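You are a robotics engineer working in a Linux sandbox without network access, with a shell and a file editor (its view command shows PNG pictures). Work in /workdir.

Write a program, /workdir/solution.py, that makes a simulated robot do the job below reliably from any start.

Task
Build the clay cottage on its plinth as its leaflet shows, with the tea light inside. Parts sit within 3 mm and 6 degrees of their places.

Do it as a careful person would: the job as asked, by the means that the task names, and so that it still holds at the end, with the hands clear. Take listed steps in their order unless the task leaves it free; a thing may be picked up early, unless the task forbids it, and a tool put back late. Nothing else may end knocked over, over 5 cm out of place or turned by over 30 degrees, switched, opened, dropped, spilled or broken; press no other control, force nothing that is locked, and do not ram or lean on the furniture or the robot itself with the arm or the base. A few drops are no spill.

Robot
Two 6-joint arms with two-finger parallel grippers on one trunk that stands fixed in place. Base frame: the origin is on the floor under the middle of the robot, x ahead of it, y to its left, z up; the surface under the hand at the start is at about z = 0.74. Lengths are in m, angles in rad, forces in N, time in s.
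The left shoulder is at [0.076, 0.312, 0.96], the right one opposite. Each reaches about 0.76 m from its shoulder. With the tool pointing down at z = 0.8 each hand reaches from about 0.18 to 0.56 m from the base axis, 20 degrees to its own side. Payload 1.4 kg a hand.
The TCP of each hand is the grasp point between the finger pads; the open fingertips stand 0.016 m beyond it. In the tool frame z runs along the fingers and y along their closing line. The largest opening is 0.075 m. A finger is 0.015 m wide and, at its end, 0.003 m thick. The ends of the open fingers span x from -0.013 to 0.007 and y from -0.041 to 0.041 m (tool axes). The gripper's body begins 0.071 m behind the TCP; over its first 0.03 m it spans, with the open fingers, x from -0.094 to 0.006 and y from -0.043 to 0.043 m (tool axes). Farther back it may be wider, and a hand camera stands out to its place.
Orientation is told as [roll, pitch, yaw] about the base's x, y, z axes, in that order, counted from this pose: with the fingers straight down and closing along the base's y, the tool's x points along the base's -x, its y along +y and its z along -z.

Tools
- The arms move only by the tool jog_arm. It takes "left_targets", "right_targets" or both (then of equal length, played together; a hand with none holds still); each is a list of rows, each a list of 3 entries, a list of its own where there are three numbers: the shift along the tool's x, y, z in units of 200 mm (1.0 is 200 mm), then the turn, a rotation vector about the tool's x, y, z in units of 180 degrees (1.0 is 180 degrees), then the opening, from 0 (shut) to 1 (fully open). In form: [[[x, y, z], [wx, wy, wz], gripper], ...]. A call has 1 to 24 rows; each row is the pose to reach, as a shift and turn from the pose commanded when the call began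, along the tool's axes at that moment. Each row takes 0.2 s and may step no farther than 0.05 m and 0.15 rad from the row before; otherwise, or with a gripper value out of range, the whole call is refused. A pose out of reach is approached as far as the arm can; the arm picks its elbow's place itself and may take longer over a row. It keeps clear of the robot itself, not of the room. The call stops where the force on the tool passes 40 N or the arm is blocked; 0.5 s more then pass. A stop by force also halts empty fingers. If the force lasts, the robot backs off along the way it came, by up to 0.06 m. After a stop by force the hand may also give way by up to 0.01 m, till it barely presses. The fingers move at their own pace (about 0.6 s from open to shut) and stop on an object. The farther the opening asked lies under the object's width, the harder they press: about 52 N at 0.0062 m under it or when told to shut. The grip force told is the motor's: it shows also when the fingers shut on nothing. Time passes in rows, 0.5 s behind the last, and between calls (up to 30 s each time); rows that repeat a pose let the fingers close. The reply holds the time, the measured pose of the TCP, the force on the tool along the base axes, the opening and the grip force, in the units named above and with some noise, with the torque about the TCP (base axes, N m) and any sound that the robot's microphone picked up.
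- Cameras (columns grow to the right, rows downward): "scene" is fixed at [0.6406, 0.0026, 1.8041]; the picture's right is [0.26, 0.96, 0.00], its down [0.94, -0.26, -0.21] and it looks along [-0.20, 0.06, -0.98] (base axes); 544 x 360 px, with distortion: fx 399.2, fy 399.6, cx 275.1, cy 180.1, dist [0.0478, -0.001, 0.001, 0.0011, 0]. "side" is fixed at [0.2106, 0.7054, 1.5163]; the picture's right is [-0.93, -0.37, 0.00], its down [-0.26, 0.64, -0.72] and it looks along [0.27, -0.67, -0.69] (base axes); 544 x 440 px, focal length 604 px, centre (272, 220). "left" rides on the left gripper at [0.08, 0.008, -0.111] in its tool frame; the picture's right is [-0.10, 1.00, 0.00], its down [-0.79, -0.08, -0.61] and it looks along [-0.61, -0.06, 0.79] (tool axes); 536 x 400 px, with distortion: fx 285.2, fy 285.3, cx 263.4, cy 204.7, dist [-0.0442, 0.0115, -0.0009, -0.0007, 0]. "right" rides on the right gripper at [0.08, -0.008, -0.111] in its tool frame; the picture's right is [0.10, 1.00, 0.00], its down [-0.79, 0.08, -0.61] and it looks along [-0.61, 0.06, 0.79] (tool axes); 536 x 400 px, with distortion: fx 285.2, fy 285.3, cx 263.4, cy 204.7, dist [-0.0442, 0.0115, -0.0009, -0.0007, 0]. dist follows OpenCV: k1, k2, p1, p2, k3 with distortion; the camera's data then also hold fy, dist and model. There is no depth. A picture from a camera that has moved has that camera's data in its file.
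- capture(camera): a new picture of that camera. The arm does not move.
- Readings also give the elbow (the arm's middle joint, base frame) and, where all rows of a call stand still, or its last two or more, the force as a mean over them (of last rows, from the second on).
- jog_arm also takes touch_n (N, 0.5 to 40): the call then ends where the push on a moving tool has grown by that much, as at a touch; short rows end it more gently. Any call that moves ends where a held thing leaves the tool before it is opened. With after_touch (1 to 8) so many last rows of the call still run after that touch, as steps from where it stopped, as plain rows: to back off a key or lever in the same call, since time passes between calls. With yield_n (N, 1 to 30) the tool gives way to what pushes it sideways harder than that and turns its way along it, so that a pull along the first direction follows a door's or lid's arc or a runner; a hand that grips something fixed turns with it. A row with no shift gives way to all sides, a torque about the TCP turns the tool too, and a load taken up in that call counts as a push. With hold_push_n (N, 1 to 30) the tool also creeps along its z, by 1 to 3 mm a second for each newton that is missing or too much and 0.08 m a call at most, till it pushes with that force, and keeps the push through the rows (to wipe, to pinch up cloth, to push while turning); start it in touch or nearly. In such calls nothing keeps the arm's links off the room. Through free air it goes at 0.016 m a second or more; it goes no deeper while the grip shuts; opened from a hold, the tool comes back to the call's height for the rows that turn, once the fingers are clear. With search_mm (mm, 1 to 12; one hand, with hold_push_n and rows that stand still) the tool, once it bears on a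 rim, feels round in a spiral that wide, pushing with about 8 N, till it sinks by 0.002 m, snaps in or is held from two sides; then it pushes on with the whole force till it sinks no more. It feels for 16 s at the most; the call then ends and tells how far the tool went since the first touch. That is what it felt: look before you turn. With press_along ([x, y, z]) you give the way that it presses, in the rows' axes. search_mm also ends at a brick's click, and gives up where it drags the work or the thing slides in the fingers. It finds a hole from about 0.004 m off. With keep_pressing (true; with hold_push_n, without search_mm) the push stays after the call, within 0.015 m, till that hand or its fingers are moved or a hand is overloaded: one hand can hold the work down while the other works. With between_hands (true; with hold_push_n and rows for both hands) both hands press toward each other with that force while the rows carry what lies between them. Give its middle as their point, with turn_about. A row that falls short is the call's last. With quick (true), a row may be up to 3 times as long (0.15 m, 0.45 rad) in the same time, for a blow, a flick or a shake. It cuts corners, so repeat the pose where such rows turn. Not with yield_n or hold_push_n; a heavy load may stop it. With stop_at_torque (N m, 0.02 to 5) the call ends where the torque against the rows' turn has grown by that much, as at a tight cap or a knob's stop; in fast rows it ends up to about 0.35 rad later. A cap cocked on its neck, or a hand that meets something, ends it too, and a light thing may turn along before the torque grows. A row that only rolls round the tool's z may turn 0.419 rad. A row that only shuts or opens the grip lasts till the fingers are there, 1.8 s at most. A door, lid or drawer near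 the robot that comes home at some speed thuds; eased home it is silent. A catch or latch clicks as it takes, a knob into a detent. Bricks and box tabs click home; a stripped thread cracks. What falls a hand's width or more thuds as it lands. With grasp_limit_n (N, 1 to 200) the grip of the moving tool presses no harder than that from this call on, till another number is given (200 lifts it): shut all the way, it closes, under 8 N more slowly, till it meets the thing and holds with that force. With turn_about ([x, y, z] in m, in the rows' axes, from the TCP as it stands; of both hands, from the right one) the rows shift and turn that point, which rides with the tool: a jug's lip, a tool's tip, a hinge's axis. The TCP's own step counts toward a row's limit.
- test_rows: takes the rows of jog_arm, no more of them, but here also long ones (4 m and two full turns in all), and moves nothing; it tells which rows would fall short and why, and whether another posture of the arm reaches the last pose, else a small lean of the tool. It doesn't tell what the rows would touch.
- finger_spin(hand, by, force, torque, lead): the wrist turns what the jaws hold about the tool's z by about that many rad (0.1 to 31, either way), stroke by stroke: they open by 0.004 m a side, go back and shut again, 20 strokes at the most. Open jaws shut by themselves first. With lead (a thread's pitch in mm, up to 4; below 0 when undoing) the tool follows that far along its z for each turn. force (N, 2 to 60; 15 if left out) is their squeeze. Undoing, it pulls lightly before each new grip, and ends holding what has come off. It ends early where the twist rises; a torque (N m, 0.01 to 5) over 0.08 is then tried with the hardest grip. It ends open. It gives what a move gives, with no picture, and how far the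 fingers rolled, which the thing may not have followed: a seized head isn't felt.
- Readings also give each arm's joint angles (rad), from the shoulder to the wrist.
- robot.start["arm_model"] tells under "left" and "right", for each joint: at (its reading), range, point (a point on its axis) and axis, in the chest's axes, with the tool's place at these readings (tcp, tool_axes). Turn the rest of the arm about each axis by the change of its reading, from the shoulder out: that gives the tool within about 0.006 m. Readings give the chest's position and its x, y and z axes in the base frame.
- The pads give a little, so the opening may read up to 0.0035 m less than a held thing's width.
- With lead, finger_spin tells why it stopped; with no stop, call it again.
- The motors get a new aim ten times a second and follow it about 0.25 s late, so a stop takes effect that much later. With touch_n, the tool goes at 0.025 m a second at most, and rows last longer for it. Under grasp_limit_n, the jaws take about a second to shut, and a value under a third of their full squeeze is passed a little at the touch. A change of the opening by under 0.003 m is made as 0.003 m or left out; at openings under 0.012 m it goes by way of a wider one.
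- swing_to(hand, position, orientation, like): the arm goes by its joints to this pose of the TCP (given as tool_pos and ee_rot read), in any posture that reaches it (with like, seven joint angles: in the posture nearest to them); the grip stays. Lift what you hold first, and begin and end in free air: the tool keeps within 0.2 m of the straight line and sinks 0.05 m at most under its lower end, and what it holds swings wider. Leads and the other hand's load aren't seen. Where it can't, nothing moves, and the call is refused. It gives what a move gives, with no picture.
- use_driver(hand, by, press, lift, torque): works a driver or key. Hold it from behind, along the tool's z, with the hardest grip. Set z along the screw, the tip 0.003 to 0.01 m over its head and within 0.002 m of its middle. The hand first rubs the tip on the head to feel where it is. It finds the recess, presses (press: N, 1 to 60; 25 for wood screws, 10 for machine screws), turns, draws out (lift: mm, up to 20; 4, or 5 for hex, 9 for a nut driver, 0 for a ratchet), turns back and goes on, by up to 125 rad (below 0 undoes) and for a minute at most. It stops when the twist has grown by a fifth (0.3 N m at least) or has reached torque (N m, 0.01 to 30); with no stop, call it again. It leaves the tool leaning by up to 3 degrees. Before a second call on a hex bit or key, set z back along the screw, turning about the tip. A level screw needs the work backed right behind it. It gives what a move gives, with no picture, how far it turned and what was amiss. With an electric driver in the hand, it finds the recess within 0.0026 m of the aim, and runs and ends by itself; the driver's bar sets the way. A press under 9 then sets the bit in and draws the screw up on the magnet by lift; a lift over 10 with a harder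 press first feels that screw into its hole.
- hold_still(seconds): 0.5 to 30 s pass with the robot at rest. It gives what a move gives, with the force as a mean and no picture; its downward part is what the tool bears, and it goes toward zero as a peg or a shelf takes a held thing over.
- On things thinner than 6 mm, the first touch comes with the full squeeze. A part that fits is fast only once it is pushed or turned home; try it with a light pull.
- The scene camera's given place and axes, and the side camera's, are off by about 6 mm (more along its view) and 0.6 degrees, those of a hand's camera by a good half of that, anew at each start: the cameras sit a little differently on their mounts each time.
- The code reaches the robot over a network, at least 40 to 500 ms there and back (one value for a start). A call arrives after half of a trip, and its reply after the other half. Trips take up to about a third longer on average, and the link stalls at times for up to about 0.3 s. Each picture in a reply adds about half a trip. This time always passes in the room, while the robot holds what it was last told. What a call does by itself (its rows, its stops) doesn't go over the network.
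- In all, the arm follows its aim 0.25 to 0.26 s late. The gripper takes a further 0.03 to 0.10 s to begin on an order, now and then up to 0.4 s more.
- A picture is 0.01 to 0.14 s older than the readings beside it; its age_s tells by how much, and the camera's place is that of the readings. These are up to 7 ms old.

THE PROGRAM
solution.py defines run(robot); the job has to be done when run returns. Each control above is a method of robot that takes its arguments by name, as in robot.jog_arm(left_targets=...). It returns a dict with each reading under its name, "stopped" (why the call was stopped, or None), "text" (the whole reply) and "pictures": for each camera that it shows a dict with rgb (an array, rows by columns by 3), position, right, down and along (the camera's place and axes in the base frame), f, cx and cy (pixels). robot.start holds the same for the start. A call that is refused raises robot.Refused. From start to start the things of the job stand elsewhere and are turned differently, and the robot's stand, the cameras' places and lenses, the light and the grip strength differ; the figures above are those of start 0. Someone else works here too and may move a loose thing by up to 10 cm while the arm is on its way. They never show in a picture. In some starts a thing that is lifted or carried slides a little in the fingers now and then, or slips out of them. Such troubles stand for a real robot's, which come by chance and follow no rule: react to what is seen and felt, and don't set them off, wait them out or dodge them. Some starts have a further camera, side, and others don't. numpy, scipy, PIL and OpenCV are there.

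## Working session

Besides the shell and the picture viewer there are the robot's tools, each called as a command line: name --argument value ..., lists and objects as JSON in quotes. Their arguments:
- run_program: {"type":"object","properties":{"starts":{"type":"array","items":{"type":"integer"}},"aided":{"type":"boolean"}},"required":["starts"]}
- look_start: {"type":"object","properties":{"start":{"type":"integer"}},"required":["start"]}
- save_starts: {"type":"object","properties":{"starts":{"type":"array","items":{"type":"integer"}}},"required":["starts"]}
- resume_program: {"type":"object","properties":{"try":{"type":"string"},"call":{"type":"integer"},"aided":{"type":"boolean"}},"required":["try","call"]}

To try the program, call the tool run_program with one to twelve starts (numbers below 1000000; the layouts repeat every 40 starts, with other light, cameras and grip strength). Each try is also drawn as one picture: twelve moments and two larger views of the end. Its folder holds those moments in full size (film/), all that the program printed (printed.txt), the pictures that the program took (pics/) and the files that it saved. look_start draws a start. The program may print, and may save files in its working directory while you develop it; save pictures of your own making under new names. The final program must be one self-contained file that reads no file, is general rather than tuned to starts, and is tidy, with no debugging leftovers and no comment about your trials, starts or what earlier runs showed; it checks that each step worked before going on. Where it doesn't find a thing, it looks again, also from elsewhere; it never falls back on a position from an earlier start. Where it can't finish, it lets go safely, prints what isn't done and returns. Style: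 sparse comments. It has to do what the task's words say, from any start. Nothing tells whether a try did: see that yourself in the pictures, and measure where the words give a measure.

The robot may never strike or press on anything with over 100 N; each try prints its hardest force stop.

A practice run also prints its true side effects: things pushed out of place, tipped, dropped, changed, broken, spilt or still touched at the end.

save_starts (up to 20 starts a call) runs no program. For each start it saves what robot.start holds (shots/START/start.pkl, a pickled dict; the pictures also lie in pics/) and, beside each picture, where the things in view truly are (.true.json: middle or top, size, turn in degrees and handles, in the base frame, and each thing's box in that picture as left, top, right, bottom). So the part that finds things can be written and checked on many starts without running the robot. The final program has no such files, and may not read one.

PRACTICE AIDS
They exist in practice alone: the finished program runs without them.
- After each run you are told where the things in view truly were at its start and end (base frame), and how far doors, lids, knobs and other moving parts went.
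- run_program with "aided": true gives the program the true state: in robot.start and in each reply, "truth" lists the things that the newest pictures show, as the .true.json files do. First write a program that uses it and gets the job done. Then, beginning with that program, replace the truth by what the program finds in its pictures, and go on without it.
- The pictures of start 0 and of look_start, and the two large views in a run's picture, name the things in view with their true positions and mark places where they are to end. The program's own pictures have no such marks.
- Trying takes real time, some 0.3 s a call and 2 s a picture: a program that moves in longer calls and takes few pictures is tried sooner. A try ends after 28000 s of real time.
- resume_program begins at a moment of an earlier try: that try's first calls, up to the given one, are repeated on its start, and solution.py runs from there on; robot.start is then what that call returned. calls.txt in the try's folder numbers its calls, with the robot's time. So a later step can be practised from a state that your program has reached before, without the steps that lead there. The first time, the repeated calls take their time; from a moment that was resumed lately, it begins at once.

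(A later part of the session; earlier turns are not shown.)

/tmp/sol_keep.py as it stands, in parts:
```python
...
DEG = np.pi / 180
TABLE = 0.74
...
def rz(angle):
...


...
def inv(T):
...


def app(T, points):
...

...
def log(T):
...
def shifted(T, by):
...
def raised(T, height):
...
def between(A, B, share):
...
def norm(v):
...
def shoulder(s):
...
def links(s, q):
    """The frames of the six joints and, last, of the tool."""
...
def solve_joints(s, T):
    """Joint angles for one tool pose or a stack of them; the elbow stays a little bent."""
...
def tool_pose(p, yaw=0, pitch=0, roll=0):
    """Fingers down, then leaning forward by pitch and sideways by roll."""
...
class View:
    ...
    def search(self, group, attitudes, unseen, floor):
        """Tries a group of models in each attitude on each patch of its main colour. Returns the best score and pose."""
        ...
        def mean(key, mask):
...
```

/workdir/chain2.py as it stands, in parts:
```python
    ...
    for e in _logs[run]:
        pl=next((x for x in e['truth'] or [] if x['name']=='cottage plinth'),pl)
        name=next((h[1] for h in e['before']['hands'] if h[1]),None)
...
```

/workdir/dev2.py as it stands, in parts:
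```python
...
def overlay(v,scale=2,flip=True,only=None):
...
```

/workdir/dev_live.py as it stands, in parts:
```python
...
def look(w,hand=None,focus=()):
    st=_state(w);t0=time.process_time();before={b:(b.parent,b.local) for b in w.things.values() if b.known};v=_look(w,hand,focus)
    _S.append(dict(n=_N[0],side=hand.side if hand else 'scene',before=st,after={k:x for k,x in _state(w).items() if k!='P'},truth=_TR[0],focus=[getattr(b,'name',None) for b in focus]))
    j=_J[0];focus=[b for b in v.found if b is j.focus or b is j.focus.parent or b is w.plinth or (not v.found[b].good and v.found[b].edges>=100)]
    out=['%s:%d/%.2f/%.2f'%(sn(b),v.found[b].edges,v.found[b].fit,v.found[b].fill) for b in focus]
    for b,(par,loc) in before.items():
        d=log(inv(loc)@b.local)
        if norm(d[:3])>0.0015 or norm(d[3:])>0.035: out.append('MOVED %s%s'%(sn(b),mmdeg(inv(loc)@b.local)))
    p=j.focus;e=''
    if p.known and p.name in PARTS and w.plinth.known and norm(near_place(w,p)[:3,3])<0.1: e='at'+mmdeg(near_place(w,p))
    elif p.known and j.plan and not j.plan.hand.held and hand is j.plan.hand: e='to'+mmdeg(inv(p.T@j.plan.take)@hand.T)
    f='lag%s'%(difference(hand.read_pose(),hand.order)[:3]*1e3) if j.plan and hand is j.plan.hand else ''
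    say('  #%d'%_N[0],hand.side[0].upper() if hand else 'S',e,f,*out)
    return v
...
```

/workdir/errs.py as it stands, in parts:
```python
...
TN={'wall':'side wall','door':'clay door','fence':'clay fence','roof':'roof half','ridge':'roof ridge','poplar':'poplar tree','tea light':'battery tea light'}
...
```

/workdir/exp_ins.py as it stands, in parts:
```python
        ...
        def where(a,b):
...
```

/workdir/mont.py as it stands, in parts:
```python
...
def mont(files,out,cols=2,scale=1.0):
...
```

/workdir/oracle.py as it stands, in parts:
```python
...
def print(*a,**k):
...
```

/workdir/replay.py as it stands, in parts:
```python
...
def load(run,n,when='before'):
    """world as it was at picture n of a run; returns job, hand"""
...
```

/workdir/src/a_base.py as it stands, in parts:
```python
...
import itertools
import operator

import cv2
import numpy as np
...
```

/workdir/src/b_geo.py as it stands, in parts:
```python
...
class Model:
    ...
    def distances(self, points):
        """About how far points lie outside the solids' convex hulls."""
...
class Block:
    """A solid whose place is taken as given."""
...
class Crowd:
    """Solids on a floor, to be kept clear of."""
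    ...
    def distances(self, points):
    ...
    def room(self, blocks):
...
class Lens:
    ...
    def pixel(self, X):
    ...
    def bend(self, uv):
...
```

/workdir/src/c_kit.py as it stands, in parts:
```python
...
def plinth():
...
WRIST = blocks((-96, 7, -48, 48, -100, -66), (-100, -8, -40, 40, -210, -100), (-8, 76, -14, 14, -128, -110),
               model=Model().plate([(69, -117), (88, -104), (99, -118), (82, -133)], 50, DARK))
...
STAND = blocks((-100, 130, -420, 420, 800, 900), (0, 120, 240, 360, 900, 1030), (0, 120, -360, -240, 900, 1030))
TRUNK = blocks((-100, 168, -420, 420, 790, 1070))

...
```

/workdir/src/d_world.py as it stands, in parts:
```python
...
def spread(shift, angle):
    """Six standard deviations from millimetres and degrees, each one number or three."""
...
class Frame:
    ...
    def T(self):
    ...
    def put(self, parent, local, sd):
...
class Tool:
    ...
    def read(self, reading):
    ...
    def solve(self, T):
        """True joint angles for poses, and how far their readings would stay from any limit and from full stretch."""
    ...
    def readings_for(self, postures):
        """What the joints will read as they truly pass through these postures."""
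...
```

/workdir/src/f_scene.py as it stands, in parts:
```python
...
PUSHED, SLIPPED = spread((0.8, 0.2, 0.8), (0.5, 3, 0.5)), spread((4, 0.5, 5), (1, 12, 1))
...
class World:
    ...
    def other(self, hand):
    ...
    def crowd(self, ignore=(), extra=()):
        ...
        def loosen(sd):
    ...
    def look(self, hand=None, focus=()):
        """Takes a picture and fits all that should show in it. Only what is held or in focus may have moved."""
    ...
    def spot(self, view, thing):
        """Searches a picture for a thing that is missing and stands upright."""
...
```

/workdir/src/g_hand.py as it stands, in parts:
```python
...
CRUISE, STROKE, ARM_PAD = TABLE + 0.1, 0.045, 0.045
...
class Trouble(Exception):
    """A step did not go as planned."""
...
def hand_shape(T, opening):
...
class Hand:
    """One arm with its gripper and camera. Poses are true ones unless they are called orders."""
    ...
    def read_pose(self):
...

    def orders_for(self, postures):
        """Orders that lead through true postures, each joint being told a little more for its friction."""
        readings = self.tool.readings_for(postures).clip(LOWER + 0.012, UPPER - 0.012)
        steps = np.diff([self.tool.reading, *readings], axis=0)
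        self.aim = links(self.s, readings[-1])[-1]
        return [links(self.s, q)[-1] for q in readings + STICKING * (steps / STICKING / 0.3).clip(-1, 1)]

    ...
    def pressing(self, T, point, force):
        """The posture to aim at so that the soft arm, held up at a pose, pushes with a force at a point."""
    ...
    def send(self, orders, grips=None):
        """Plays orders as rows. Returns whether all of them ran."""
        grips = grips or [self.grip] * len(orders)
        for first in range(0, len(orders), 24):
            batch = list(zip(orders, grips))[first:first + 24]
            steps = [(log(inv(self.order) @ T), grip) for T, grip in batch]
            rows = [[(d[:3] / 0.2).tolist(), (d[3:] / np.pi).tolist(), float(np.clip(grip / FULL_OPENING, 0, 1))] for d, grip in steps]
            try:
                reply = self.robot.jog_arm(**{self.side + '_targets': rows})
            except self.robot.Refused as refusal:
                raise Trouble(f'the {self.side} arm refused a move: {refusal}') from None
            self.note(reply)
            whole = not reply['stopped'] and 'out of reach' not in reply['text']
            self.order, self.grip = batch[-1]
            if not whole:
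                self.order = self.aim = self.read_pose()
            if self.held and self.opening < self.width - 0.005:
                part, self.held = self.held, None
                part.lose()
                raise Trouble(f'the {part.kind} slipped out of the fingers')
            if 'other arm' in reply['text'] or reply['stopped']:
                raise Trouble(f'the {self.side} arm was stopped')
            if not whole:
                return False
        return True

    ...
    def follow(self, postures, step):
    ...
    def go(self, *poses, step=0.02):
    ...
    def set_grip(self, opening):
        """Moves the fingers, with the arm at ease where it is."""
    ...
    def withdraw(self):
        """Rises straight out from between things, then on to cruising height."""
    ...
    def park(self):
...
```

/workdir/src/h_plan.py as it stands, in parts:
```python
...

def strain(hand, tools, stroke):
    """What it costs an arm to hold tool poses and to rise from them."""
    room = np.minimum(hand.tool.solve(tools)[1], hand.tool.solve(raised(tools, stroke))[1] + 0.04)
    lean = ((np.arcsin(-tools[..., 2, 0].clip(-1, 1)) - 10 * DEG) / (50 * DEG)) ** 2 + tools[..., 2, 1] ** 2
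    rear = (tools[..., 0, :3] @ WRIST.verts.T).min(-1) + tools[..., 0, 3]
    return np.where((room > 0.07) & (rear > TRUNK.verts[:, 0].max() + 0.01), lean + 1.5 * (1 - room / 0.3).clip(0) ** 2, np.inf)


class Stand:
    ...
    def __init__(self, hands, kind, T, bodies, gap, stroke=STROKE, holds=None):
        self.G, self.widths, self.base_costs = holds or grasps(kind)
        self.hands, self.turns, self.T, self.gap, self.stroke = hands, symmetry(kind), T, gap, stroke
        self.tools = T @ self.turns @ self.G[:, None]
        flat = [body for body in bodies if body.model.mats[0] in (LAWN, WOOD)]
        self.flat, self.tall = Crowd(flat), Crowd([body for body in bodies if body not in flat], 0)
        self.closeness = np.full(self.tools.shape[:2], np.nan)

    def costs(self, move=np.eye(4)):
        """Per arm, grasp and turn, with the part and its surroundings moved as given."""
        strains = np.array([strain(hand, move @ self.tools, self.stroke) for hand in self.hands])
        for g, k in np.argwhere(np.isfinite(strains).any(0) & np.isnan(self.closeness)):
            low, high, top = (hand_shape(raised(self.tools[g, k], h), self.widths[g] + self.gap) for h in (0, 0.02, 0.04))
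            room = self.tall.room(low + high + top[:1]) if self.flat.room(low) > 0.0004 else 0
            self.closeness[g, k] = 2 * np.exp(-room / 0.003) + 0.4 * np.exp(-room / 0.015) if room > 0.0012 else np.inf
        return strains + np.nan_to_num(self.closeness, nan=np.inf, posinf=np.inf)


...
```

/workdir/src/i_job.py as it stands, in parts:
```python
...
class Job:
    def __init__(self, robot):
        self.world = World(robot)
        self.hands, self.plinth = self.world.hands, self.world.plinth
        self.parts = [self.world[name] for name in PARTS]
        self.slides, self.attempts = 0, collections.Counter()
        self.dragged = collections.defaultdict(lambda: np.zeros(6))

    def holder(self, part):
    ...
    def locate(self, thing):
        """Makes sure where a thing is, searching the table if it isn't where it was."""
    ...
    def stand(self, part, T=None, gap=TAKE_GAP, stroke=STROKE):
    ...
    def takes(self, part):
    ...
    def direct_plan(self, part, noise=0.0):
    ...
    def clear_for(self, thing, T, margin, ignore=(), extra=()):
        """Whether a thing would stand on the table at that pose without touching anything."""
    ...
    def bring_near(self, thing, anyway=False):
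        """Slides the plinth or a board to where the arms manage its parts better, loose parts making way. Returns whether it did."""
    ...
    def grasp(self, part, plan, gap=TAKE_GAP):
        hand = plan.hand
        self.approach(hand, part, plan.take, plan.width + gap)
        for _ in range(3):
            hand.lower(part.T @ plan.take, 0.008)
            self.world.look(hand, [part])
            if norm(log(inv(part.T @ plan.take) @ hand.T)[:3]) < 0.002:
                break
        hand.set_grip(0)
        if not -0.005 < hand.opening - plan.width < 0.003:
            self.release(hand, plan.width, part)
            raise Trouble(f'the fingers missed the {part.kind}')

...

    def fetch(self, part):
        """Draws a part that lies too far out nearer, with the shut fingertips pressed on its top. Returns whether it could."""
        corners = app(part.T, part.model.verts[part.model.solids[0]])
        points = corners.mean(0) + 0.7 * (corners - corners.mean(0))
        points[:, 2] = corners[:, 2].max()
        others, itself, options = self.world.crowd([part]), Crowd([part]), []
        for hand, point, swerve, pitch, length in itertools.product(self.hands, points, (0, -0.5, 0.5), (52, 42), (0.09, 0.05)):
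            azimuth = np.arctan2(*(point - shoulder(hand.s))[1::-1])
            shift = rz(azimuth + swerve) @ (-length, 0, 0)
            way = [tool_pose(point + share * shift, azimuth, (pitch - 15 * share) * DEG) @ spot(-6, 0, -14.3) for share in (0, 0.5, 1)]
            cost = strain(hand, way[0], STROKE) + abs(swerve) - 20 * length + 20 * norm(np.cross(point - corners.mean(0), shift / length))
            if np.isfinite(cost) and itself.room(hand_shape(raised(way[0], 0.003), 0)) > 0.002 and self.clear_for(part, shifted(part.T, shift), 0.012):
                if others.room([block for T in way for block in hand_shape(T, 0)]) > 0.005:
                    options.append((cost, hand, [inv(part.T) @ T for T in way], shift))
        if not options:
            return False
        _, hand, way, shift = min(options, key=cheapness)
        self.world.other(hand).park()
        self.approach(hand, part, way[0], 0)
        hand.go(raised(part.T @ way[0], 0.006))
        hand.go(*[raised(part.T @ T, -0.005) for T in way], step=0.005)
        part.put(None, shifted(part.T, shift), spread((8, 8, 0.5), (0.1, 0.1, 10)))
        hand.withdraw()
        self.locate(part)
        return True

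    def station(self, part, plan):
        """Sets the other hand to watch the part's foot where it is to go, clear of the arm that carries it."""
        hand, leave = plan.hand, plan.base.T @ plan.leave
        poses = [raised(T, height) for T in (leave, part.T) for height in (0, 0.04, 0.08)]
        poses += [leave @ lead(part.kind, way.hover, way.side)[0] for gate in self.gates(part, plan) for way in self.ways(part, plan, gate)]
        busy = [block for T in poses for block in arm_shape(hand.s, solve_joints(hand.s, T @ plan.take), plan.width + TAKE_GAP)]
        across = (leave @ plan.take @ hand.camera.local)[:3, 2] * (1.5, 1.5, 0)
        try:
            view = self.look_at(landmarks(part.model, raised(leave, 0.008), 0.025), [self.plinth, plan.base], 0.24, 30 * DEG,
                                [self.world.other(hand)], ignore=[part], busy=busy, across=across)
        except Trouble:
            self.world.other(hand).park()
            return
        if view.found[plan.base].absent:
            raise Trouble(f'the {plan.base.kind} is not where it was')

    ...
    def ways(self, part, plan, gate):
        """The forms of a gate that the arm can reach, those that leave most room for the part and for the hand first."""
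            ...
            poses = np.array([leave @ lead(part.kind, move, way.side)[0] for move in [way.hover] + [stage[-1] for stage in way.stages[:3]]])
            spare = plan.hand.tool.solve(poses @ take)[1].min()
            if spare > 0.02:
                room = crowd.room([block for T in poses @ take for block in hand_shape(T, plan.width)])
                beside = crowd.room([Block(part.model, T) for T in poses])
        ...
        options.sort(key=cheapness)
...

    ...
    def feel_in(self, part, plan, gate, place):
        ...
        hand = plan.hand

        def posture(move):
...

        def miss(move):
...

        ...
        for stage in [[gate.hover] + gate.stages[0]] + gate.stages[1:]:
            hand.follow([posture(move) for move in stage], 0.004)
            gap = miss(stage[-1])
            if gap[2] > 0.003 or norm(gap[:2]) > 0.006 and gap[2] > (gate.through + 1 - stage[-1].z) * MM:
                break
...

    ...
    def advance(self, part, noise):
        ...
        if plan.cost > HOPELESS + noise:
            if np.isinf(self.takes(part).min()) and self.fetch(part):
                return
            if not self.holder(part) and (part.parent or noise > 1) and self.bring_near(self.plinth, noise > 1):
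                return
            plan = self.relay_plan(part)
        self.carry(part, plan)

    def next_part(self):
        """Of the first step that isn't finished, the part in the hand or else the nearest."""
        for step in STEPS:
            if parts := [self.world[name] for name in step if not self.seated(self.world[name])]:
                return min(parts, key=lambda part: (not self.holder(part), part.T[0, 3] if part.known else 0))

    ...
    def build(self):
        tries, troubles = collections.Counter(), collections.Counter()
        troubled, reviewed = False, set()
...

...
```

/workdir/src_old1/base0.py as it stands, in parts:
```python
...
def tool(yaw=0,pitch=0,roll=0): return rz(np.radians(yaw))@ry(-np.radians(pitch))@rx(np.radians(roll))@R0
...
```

```bash
cd /workdir && cat > ed.py <<'E'
import os
def _p(f): return f if os.path.exists(f) else '/workdir/src/%s.py'%f
def sub(f,a,b,n=1):
    f=_p(f);s=open(f).read();assert s.count(a)>=1,(f,a);open(f,'w').write(s.replace(a,b) if n==0 else s.replace(a,b,n))
def cut(f,a,b,new):
    f=_p(f);s=open(f).read();i=s.index(a);k=s.index(b,i) if b else len(s);open(f,'w').write(s[:i]+new+s[k:])
E
python t.py; (timeout 550 python chain2.py 027_start57,027_start64,027_start70 wall,gable > v/c1.txt 2>&1 &) ; timeout 550 python chain2.py 027_start54,027_start49,027_start71 wall,gable; sleep 20; cat v/c1.txt
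```

```text
start49 window gable 6 rms [1.6 0.3 0.5 1.8 0.5 0.4] max [2.4 0.6 0.7 2.5 0.8 0.7]
start49 doorway gable 6 rms [1.4 0.9 0.5 1.4 1.1 0.5] max [1.8 1.3 0.9 1.9 1.3 0.9]
start49 wall 2 10 rms [1.3 0.6 0.5 1.6 0.7 0.5] max [2.5 1.1 0.8 2.9 1.1 0.9]
start49 wall 1 10 rms [2.5 1.2 1.  2.3 1.  0.4] max [4.3 1.7 3.1 4.5 1.4 0.8]
start54 doorway gable 6 rms [0.7 0.3 0.3 0.5 0.6 0.3] max [1.1 0.6 0.4 0.7 1.  0.4]
start54 window gable 6 rms [0.7 0.6 0.4 0.7 0.5 0.4] max [0.9 0.8 0.6 1.1 1.  0.6]
start54 wall 1 29 rms [8.5 3.  3.  1.3 0.7 0.4] max [19.7  6.5  5.2  3.2  1.8  0.6]
start54 wall 2 10 rms [1.1 0.5 0.2 1.1 0.8 0.2] max [1.9 1.1 0.6 1.7 1.6 0.4]
start71 doorway gable 6 rms [1.  0.3 0.4 1.  0.4 0.4] max [1.3 0.5 0.6 1.3 0.7 0.6]
start71 window gable 6 rms [1.1 0.8 0.4 1.1 1.4 0.2] max [1.4 1.3 0.5 1.7 2.3 0.4]
start71 wall 1 10 rms [1.2 1.  0.4 1.3 1.2 0.6] max [1.8 2.1 0.8 1.9 1.9 1.1]
start71 wall 2 10 rms [1.7 0.5 0.9 1.8 0.6 0.8] max [2.7 0.9 1.2 2.8 1.  1.1]
[4.43, 1.65, 1.61, 1.46, 0.82, 0.45]
start57 doorway gable 6 rms [0.7 0.9 0.3 0.8 1.  0.3] max [1.1 1.4 0.5 1.2 1.4 0.5]
start57 window gable 6 rms [1.3 0.7 0.3 1.4 0.7 0.4] max [2.3 1.3 0.6 2.4 1.4 0.7]
start57 wall 1 44 rms [2.1 1.2 2.5 2.6 1.5 0.3] max [4.2 3.4 3.9 5.6 4.2 0.7]
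start57 wall 2 10 rms [1.9 1.  0.6 2.  1.  0.5] max [2.6 1.5 1.2 2.6 1.6 1. ]
start64 doorway gable 6 rms [1.2 0.9 0.5 1.1 0.9 0.4] max [1.8 1.2 1.  1.7 1.3 0.7]
start64 window gable 23 rms [3.1 2.3 0.6 0.9 1.5 0.5] max [5.5 9.9 1.5 1.8 3.1 1. ]
start64 wall 1 10 rms [0.9 0.7 0.7 0.8 0.6 0.3] max [1.5 1.  1.2 1.2 1.1 0.6]
start64 wall 2 10 rms [1.3 0.5 0.2 0.9 0.5 0.2] max [2.1 1.3 0.3 1.7 0.8 0.5]
start70 doorway gable 6 rms [1.  0.7 0.1 1.  0.7 0.1] max [1.8 1.3 0.1 1.7 1.3 0.2]
start70 window gable 6 rms [0.9 0.8 0.7 0.6 0.7 0.7] max [1.2 1.3 1.  0.9 1.2 1.1]
start70 wall 1 10 rms [1.2 0.5 0.6 1.2 0.6 0.6] max [2.  1.  0.9 1.8 1.1 0.9]
start70 wall 2 10 rms [1.2 0.5 0.6 1.6 0.6 0.6] max [1.8 1.  1.1 2.2 0.9 0.9]
[1.89, 1.22, 1.45, 1.73, 1.15, 0.41]
```

```bash
cd /workdir && cat > chain3.py <<'E'
# chain3.py RUN part from to [pictures...] : replay a held episode verbosely
exec(open('/workdir/chain2.py').read().split("tot=[]")[0])
run,name,a,b=sys.argv[1],sys.argv[2],int(sys.argv[3]),int(sys.argv[4]);show=list(map(int,sys.argv[5:]));load(run,a);pl=loc=None;ims=[]
for e in _logs[run]:
    pl=next((x for x in e['truth'] or [] if x['name']=='cottage plinth'),pl)
    if not a<=e['n']<=b: continue
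    j,h,_=load(run,e['n'],'before');w=j.world;p=w[name];was=w.filter.P[p.at,p.at].copy()
    if not isinstance(p.parent,Tool): continue
    if loc is None: p.put(p.parent,p.local,spread((1, 0.3, 1), (0.6, 1.5, 0.6)));L0=p.local
    else:
        p.put(p.parent,loc[0],np.zeros(6));w.filter.P[p.at,p.at]=loc[1]
        if np.trace(was[3:,3:])>0.0005: p.loosen(PUSHED/2)
    v=w.look(h,[w[x] for x in e['focus'] if x]);loc=p.local,w.filter.P[p.at,p.at].copy();m=v.found[p]
    t=[x for x in e['truth'] if x['name']==TN.get(p.kind,p.kind)];d=None
    if t:
        V=p.model.verts;c=app(p.T,(V.min(0)+V.max(0))/2);R=w.plinth.T[:3,:3];mine=R.T@(c-app(w.plinth.T,(0,0,-0.007)))
        d=min([(mine-rz(pl['yaw']*DEG).T@(np.array(x['centre'])-pl['centre']))*1e3 for x in t],key=norm)
        d=(p.T[:3,:3].T@R@d).round(1)
    print(e['n'],e['side'][0],'%d/%.2f/%.2f'%(m.edges,m.fit,m.fill),'err',d,'in hand',(log(inv(L0)@p.local)*[1e3,1e3,1e3,57.3,57.3,57.3]).round(1),'sd',(np.sqrt(np.diag(loc[1]))*[1e3,1e3,1e3,57.3,57.3,57.3]).round(1))
    if e['n'] in show:
        im=overlay(v,4,flip=False);c=v.lens.bend(v.lens.pixel(app(inv(v.camera.T)@p.T,p.model.middle)));half=65
        x,y=np.clip(c,half,(v.lens.w-half,v.lens.h-half)).astype(int)*4;im=im[y-half*4:y+half*4,x-half*4:x+half*4][::-1,::-1].copy();cv2.putText(im,'#%d'%e['n'],(4,16),0,0.55,(0,0,255),2);ims.append(im)
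if ims: mont(ims,'v/a.png',3)
E
python chain3.py 027_start57 "wall 1" 87 112 88 92 96 98 102 110
```

```text
87 l 120/0.60/1.00 err [ 1.3 -3.6  0.7] in hand [ 1.2 -0.2  0.1 -0.  -1.7 -0.2] sd [0.5 0.2 0.6 0.1 0.5 0.2]
88 r 219/0.69/1.00 err [ 0.8 -1.1 -0.7] in hand [ 0.6 -0.1 -0.5 -0.  -1.8 -0.2] sd [0.5 0.2 0.4 0.1 0.4 0.2]
89 l 95/0.80/0.97 err [ 2.  -0.9 -0.7] in hand [ 0.3 -0.1 -0.5  0.1 -1.9 -0.3] sd [0.5 0.1 0.4 0.1 0.4 0.1]
90 r 240/0.65/0.99 err [ 0.5 -1.7 -0.4] in hand [-0.3 -0.1 -0.8  0.1 -1.7 -0.2] sd [0.4 0.1 0.3 0.1 0.3 0.1]
91 l 75/0.85/0.98 err [ 0.9 -1.1 -0.7] in hand [-0.5 -0.1 -0.7  0.2 -1.7 -0.2] sd [0.5 0.1 0.3 0.1 0.4 0.1]
92 r 229/0.76/1.00 err [ 0.7 -0.8 -0.3] in hand [-0.8 -0.1 -0.7  0.1 -1.5 -0.2] sd [0.5 0.1 0.3 0.1 0.3 0.1]
93 l 68/0.88/0.98 err [ 0.8 -0.8 -0.7] in hand [-1.  -0.1 -0.5  0.1 -1.3 -0.2] sd [0.5 0.1 0.3 0.1 0.3 0.1]
94 r 184/0.72/1.00 err [ 0.3 -0.8 -0.6] in hand [-2.2 -0.1 -0.5  0.1 -0.3 -0.2] sd [0.9 0.1 0.4 0.1 0.8 0.1]
95 l 52/0.79/0.98 err [-0.4 -0.6 -0.8] in hand [-2.3 -0.1 -0.3  0.1 -0.3 -0.2] sd [0.7 0.1 0.3 0.1 0.4 0.1]
96 r 134/0.60/0.98 err [ 0.5 -0.4 -0.1] in hand [-2.2 -0.2 -0.3  0.1 -0.4 -0.2] sd [0.6 0.1 0.3 0.1 0.4 0.1]
97 l 44/0.84/0.93 err [ 0.1 -1.  -0.8] in hand [-2.3 -0.1 -0.3  0.1 -0.3 -0.2] sd [0.6 0.1 0.3 0.1 0.3 0.1]
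98 r 99/0.44/0.92 err [0.7 0.5 1.2] in hand [-2.3 -0.1 -0.3  0.1 -0.3 -0.2] sd [1.6 0.1 0.5 0.1 1.5 0.2]
99 l 0/0.00/0.00 err [ 0.1 -0.7 -0.2] in hand [-2.3 -0.1 -0.3  0.1 -0.3 -0.2] sd [2.2 0.2 0.7 0.2 2.2 0.2]
100 r 85/0.43/0.90 err [ 0.8 -0.9 -0.1] in hand [-2.3 -0.1 -0.3  0.1 -0.3 -0.2] sd [2.6 0.2 0.8 0.2 2.6 0.2]
101 l 38/0.84/0.81 err [-1.4 -1.3 -0.9] in hand [-3.8 -0.1 -0.2  0.2  0.2 -0.1] sd [0.6 0.2 0.4 0.2 0.4 0.2]
102 r 84/0.50/0.91 err [-0.7 -1.  -0.3] in hand [-3.8 -0.1 -0.2  0.2  0.2 -0.1] sd [1.6 0.2 0.6 0.2 1.6 0.2]
103 l 21/0.94/0.81 err [-0.9 -0.7 -0.2] in hand [-3.5 -0.1 -0.2  0.2 -0.1 -0.2] sd [1.7 0.2 0.7 0.2 1.4 0.2]
104 r 129/0.55/0.97 err [ 0.4 -0.9 -0.2] in hand [-2.5 -0.1 -0.4  0.2 -0.9 -0.1] sd [1.3 0.2 0.5 0.2 1.2 0.2]
105 l 50/0.87/0.98 err [-0.8 -0.7 -1.1] in hand [-3.1 -0.1 -0.5  0.2 -0.2 -0.1] sd [0.9 0.1 0.3 0.2 0.5 0.2]
106 r 88/0.48/0.91 err [-0.4 -1.  -0. ] in hand [-3.1 -0.1 -0.5  0.2 -0.2 -0.1] sd [1.7 0.2 0.5 0.2 1.6 0.2]
107 l 0/0.00/0.00 err [-0.8 -0.8 -0.4] in hand [-3.1 -0.1 -0.5  0.2 -0.2 -0.1] sd [2.3 0.2 0.7 0.2 2.2 0.2]
108 r 88/0.50/0.88 err [-0.7 -0.8  0.3] in hand [-3.1 -0.1 -0.5  0.2 -0.2 -0.1] sd [2.7 0.2 0.8 0.2 2.7 0.2]
109 l 36/0.90/0.83 err [-2.5 -0.9 -0.9] in hand [-4.6 -0.  -0.7  0.2  0.  -0. ] sd [0.8 0.2 0.4 0.2 0.4 0.2]
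110 r 89/0.42/0.91 err [-1.9 -0.7 -0.9] in hand [-4.6 -0.  -0.7  0.2  0.  -0. ] sd [1.7 0.2 0.6 0.2 1.6 0.2]
111 l 22/0.93/0.86 err [-2.5 -0.9 -1.2] in hand [-5.2 -0.1 -0.4  0.2  0.6 -0.1] sd [1.2 0.2 0.5 0.2 0.6 0.2]
112 r 128/0.57/0.97 err [-0.1 -1.9 -0.3] in hand [-3.5 -0.1 -0.3  0.2 -0.5 -0. ] sd [1.2 0.2 0.5 0.2 1.1 0.2]
```

```bash
cd /workdir && grep -rh "out of reach" runs/*/log.txt | grep -v "other arm" | sed 's/.*as far as the arm can: //; s/["'"'"'], ["'"'"'].*//' | cut -c1-170 | sort | uniq -c | sort -rn | head -30; awk '$0~/ 4(5[0-9]|6[0-9])\./' runs/027_start54/calls.txt | cut -c1-150 | head -20; head -c 600 runs/027_start54/calls.txt
```

```text
      1 row 6 (row 6: joint 3, 4 at its end (1 is at the shoulder); short by 0.003 m and 0.017 rad)
      1 row 5 (row 5: the arm would meet the robot's body; short by 0.004 m and 0.0 rad)
      1 row 2 (row 2: the arm would meet the robot's body; short by 0.009 m and 0.0 rad)
      1 row 2 (row 2: the arm would meet the robot's body; short by 0.004 m and 0.0 rad)
      1 row 18 (row 18: the arm would meet the robot's body; short by 0.004 m and 0.017 rad)
      1 row 17 (row 17: the arm would meet the robot's body; short by 0.004 m and 0.017 rad)
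      1 row 1 (row 1: the arm would meet the robot's body; short by 0.015 m and 0.0 rad)
      1 row 1 (row 1: the arm would meet the robot's body; short by 0.008 m and 0.0 rad)
      1 row 1 (row 1: the arm would meet the robot's body; short by 0.004 m and 0.017 rad)
      1 row 1 (row 1: the arm can't take that pose from this posture; short by 0.024 m and 0.017 rad)
      1 row 1 (row 1: joint 3, 4 at its end (1 is at the shoulder); short by 0.005 m and 0.0 rad)
226 450.1 s capture
227 450.7 s capture
228 453.1 s jog_arm
229 454.4 s jog_arm
230 454.5 s capture
231 455.1 s capture
232 461.2 s jog_arm
233 462.1 s jog_arm
234 463.0 s jog_arm
235 463.1 s capture
236 464.2 s capture
237 466.8 s jog_arm
238 467.7 s jog_arm
239 467.9 s capture
240 468.8 s capture
1 5.1 s jog_arm
2 10.6 s jog_arm
3 11.4 s jog_arm
4 11.6 s capture
5 30.2 s jog_arm
6 31.4 s jog_arm
7 31.6 s capture
8 35.1 s jog_arm
9 35.3 s capture
10 41.3 s jog_arm
11 42.4 s jog_arm
12 42.6 s capture
13 48.8 s jog_arm
14 50.7 s jog_arm
15 56.5 s jog_arm
16 58.5 s jog_arm
17 58.7 s capture
18 64.8 s jog_arm
19 64.9 s capture
20 70.2 s jog_arm
21 70.3 s capture
22 76.8 s jog_arm
23 79.1 s jog_arm
24 85.7 s jog_arm
25 88.0 s jog_arm
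26 88.1 s capture
27 95.7 s jog_arm
28 98.5 s jog_arm
29 98.7 s capture
30 102.1 s jog_arm
31 102.2 s capture
32 109.2 s jog_arm
33 111.3 s jog_arm
34 116.8 s j
```

```bash
cd /workdir && cat > t.py <<'E'
from ed import *
sub('c_kit',"TRUNK = blocks((-100, 168, -420, 420, 790, 1070))",
"""# The room that the robot keeps free round its beam, its shoulders and its mast.
TRUNK = blocks((-100, 172, -445, 445, 795, 865), (-100, 130, 260, 345, 800, 1020), (-100, 130, -345, -260, 800, 1020), (-100, 50, -60, 60, 800, 1500))""")
sub('a_base',"import operator\n","import operator\nimport re\n")
sub('g_hand','''    def orders_for(self, postures):''','''    def trunk_room(self, postures, opening):
        """How far the hand stays from the robot's own body, which the robot judges by its readings."""
        blocks = [block for q in self.tool.readings_for(postures) for block in hand_shape(links(self.s, q)[-1], opening)]
        return Crowd([Block(TRUNK, np.eye(4))], 0).room(blocks)

    def orders_for(self, postures):''')
sub('g_hand','''            whole = not reply['stopped'] and 'out of reach' not in reply['text']
            self.order, self.grip = batch[-1]
            if not whole:
                self.order = self.aim = self.read_pose()
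''','''            whole = not reply['stopped'] and 'out of reach' not in reply['text']
            told, (self.order, self.grip) = [self.order, *orders[first:]], batch[-1]
            if not whole:
                self.order = self.aim = self.read_pose()
            if not reply['stopped'] and (short := re.search(r'\\(row (\\d+): .*short by ([\\d.]+) m', reply['text'])):
                reached, missed = told[int(short[1]) - 1:][:2]
                self.order = between(missed, reached, min(float(short[2]) / (norm((missed - reached)[:3, 3]) + 1e-6), 1))
''')
sub('h_plan','''    rear = (tools[..., 0, :3] @ WRIST.verts.T).min(-1) + tools[..., 0, 3]
    return np.where((room > 0.07) & (rear > TRUNK.verts[:, 0].max() + 0.01), lean + 1.5 * (1 - room / 0.3).clip(0) ** 2, np.inf)
''','''    cramped = (3 * (1 - before_trunk(tools) / 0.045).clip(0) ** 2).clip(max=4)
    return np.where(room > 0.07, lean + cramped + 1.5 * (1 - room / 0.3).clip(0) ** 2, np.inf)
''')
sub('h_plan','''def strain(hand''','''def before_trunk(tools):
    return (tools[..., 0, :3] @ WRIST.verts.T).min(-1) + tools[..., 0, 3] - TRUNK.verts[:, 0].max()


def strain(hand''')
sub('h_plan','''Crowd([body for body in bodies if body not in flat], 0)''','''Crowd([body for body in bodies if body not in flat and body.model is not TRUNK], 0)''')
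sub('h_plan','''    def costs(self, move=np.eye(4)):
        """Per arm, grasp and turn, with the part and its surroundings moved as given."""
        strains = np.array([strain(hand, move @ self.tools, self.stroke) for hand in self.hands])
''','''    def costs(self, move=None):
        """Per arm, grasp and turn, with the part and its surroundings moved if a move is given."""
        tools = self.tools if move is None else move @ self.tools
        strains = np.array([strain(hand, tools, self.stroke) for hand in self.hands])
''')
sub('h_plan','''        return strains + np.nan_to_num(self.closeness, nan=np.inf, posinf=np.inf)
''','''        costs = strains + np.nan_to_num(self.closeness, nan=np.inf, posinf=np.inf)
        for h, g, k in np.argwhere(np.isfinite(costs) & (before_trunk(tools) < 0.015)):
            hand, way = self.hands[h], np.array([raised(tools[g, k], height) for height in (0, 0.02, self.stroke)])
            if move is not None or hand.trunk_room(solve_joints(hand.s, way), self.widths[g] + self.gap) < 0:
                costs[h, g, k] = np.inf
        return costs
''')
sub('i_job','''            spare = plan.hand.tool.solve(poses @ take)[1].min()
            if spare > 0.02:
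''','''            postures, spares = plan.hand.tool.solve(poses @ take)
            spare = min(spares.min(), 10 * (plan.hand.trunk_room(postures, plan.width) - 0.006))
            if spare > 0.02:
''')
sub('i_job','''            hand.follow([posture(move) for move in stage], 0.004)
            gap = miss(stage[-1])
            if gap[2] > 0.003 or''','''            whole = hand.follow([posture(move) for move in stage], 0.004)
            gap = miss(stage[-1])
            if not whole or gap[2] > 0.003 or''')
sub('i_job','''            if norm(log(inv(part.T @ plan.take) @ hand.T)[:3]) < 0.002:
                break
        hand.set_grip(0)
''','''            if (error := norm(log(inv(part.T @ plan.take) @ hand.T)[:3])) < 0.002:
                break
        if error > 0.006:
            raise Trouble(f'the {hand.side} hand does not get round the {part.kind}')
        hand.set_grip(0)
''')
cut('i_job','    def fetch(self, part):','    def station(','''    def fingertip_ways(self, part, shift):
        """The ways to draw a part along with the shut fingertips pressed on its top, each with its cost and its hand."""
        corners = app(part.T, part.model.verts[part.model.solids[0]])
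        middle, top, along = corners.mean(0), corners[:, 2].max(), shift / norm(shift)
        others, itself = self.world.crowd([part]), Crowd([part])
        for point in np.c_[(middle + 0.7 * (corners[:, None] + corners).reshape(-1, 3) / 2 - 0.7 * middle)[:, :2], np.full(len(corners) ** 2, top)][::3]:
            pass

''')
E
sed -i '/^cut(.i_job.,.    def fetch/,$d' t.py; python t.py; grep -n "def roof" -A14 src/c_kit.py; grep -n "'roof':\|'tea light':" src/c_kit.py; sed -n 1,75p src/b_geo.py | grep -n "solids\|def " 
```

```text
67:def roof():
68-    model = Model().prism(box(-24.2, 24.2, -44, 44), 1, 8.2, TILE).prism(box(-17, 13, -26, 26), 0, 1, TILE)
69-    return model.plate([(-15.1, 8.2), (11.8, 8.2), (3.8, 22.4)], 20, WHITE).done()
70-
71-
72-def ridge():
73-    model = Model().prism(rounded(11, 44, 2.5, 2), 9, 21.2, TILE, pockets=[(circle(0, 0, 3.3, 14), 8)])
74-    return model.prism(box(-2.9, 2.9, -26.4, 26.4), 0, 9, TILE).done()
75-
76-
77-def on_peg(radius, length, mat):
78-    return Model().lathe([(radius - 1, 0), (radius, 1.2), (radius, length)], mat, 12)
79-
80-
81-GRIPPER = gripper()
94:    'tea light': Model().lathe([(19, 0), (19, 16.5)], CREAM, 32).lathe([(1.5, 16.5), (4.3, 25.4), (0.6, 35.6)], FLAME, 10).done(),
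100:    'roof': roof(),
118:    'tea light': [spot(0, 12, -5)],
124:    'roof': [spot(0, 12, 0, yaw) @ SLOPE for yaw in (0, 180)],
3:# ---------------------------------------------------------------- solids and drawing
6:    """Flat-faced solids, given in millimetres, with sample points along their edges."""
8:    def __init__(self):
9:        self.verts, self.faces, self.mats, self.sunk, self.solids = [], [], [], [], []
11:    def _ring(self, poly, z, T):
19:    def _face(self, loops, mat, sunk=False):
24:    def _band(self, low, high, mat, sunk=False):
28:    def _top(self, ring, z, pockets, mat, T):
44:    def loft(self, sections, mat, holes=(), pockets=(), T=None):
47:        self.solids.append(slice(first, len(self.verts)))
60:    def prism(self, poly, z0, z1, mat, **features):
63:    def plate(self, outline, thickness, mat, holes=()):
67:    def lathe(self, profile, mat, sides=20, **features):
70:    def done(self, spacing=1.5, grain=4):
```

```bash
cd /workdir && cat > t.py <<'E'
from ed import *
cut('i_job','    def fetch(self, part):','    def station(','''    def fingertip_ways(self, part, shift):
        """The ways to draw a part along without tipping it, with the shut fingertips pressed on its top."""
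        corners = app(part.T, part.model.verts[part.model.solids[0]])
        middle, along, upper = corners.mean(0), shift / norm(shift), corners[corners[:, 2] > corners[:, 2].mean()]
        others, itself = self.world.crowd([part]), Crowd([part], 0)
        for point in (upper + (middle - upper) * (0.3, 0.3, 0))[::1 + len(upper) // 10]:
            if itself.distances(np.array([point + 0.7 * (point[2] - TABLE) * along - (0, 0, 0.002)])) > 0:
                continue
            for hand, pitch, swerve in itertools.product(self.hands, (52, 42, 25, 0, -25), (0, -1, 1)):
                yaw, tip = np.arctan2(*(point - shoulder(hand.s))[1::-1]) + swerve, spot(6 * np.sign(pitch), 0, 14.3)
                way = np.array([tool_pose(point + share * shift, yaw, pitch * DEG) @ inv(tip) for share in (0, 0.5, 1)])
                cost = strain(hand, way, STROKE).max() + 20 * norm(np.cross(point - middle, along))
                if np.isfinite(cost) and itself.room(hand_shape(raised(way[0], 0.003), 0)) > 0.002:
                    if min(others.room([block for T in way for block in hand_shape(T, 0)]), hand.trunk_room(solve_joints(hand.s, way), 0)) > 0.005:
                        yield cost, hand, inv(part.T) @ way

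    def fetch(self, part):
        """Draws a part that no grasp suits to where one does, or at least into better reach. Returns whether it could."""
        options = []
        for angle, length in itertools.product(range(0, 360, 30), (0.05, 0.09)):
            shift = rz(angle * DEG) @ (length, 0, 0)
            there = shifted(part.T, shift)
            if self.clear_for(part, there, 0.012) and self.clear_for(part, between(part.T, there, 0.5), 0.004):
                if way := min(self.fingertip_ways(part, shift), key=cheapness, default=None):
                    reach = norm(there[:2, 3] - shoulder(way[1].s)[:2])
                    options.append((way[0] + min(self.stand(part, there).costs().min(), 5 + 20 * abs(reach - 0.4)), *way[1:], shift))
        if not options:
            return False
        _, hand, way, shift = min(options, key=cheapness)
        self.world.other(hand).park()
        self.approach(hand, part, way[0], 0)
        hand.go(raised(part.T @ way[0], 0.006))
        hand.follow([hand.pressing(T, T[:3, 3], k / 2 * shift / norm(shift) - (0, 0, 2.5)) for k, T in enumerate(part.T @ way)], 0.005)
        part.put(None, shifted(part.T, (hand.T - part.T @ way[0])[:3, 3] * (1, 1, 0)), spread((8, 8, 0.5), (0.1, 0.1, 10)))
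        hand.withdraw()
        self.locate(part)
        return True

''')
sub('i_job','''            if np.isinf(self.takes(part).min()) and self.fetch(part):
                return
            if not self.holder(part) and (part.parent or noise > 1) and self.bring_near(self.plinth, noise > 1):
                return
''','''            stuck = np.isinf(self.takes(part).min())
            if stuck and not part.parent and self.fetch(part):
                return
            hemmed_in = noise > 1 and (not stuck or norm(part.T[:2, 3] - self.plinth.T[:2, 3]) < 0.25)
            if not self.holder(part) and (part.parent or hemmed_in) and self.bring_near(self.plinth, hemmed_in):
                return
''')
sub('i_job','''the part in the hand or else the nearest."""''','''the part in the hand, or else the nearest that gives no trouble."""''')
sub('i_job','''(not self.holder(part), part.T[0, 3] if part.known else 0))''','''(not self.holder(part), self.troubles[part] // 3, part.T[0, 3] if part.known else 0))''')
sub('i_job','''self.slides, self.attempts = 0, collections.Counter()''','''self.slides, self.attempts, self.troubles = 0, collections.Counter(), collections.Counter()''')
sub('i_job','''tries, troubles = collections.Counter(), collections.Counter()''','''tries, troubles = collections.Counter(), self.troubles''')
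E
python t.py; cat > t.py <<'E'
exec(open('replay.py').read())
import time
def pit(T): return round(np.arcsin(-T[2,0])*57.3)
for run,n,name in ('027_start36',146,'roof 1'),('027_start108',200,'roof 1'),('027_start41',174,'roof 1'),('027_start41',164,'roof 1'),('027_start54',72,'wall 1'):
    j,h,e=load(run,n,'after');p=j.world[name];t0=time.time();pl=j.direct_plan(p)
    print(run,p.T[:3,3].round(3),'takes %.1f'%j.takes(p).min(),'direct %.1f'%pl.cost,pl.hand.side,pit(p.T@pl.take),'%.1fs'%(time.time()-t0))
    if name!='roof 1': continue
    def approach(hand,part,take,o): print('  fetch',hand.side,pit(part.T@take),take[:3,3].round(3),sys._getframe(1).f_locals['shift'].round(3),'cost %.1f'%min(o[0] for o in sys._getframe(1).f_locals['options']),'%.1fs'%(time.time()-t0));raise Trouble()
    j.approach=approach;Hand.park=lambda h:None
    try: print(j.fetch(p))
    except Trouble: pass
E
python t.py
```

```text
027_start36 [ 0.189 -0.301  0.742] takes inf direct inf left -37 1.6s
False
027_start108 [ 0.766 -0.364  0.738] takes inf direct inf left -39 0.1s
  fetch right 52 [0.022 0.036 0.022] [-0.078 -0.045  0.   ] cost 1.8 1.2s
027_start41 [0.603 0.091 0.738] takes inf direct inf left -38 0.3s
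  fetch left 42 [0.013 0.034 0.023] [0.045 0.078 0.   ] cost 1.2 1.5s
027_start41 [0.635 0.068 0.739] takes inf direct inf left -38 0.2s
  fetch left 42 [-0.022  0.033  0.023] [-0.025  0.043  0.   ] cost 1.2 2.0s
027_start54 [0.437 0.328 0.743] takes 0.1 direct 2.2 left 30 1.0s
```

```bash
cd /workdir && ls && wc -l src/*.py
```

```text
bundle.py
calib0.py
chain.py
chain2.py
chain3.py
chk.py
cmp.py
dev0.py
dev1.py
dev2.py
dev_live.py
ed.py
errs.py
exp
exp_arms.py
exp_body.py
exp_ctl.py
exp_ins.py
exp_j4.py
exp_tree.py
faces.py
fit2.py
fitgrip.py
fitkin.py
fitpart.py
fitpl.py
fitsb.py
ins.py
kitpar.py
lay.py
lg.py
mk.sh
mont.py
old
oracle.py
pics
plfit.pkl
pv.py
replay.py
runs
rv.py
sbfit.pkl
shots
solution.py
src
src_old1
src_old2
src_old3
src_old4
src_old5
src_old6
src_old7
src_old8
start0
step.py
summ.py
t.py
t2.py
tr.py
trees.py
v
yaws.py
   172 src/a_base.py
   263 src/b_geo.py
   135 src/c_kit.py
   167 src/d_world.py
   399 src/e_view.py
   157 src/f_scene.py
   261 src/g_hand.py
   195 src/h_plan.py
   629 src/i_job.py
  2378 total
```

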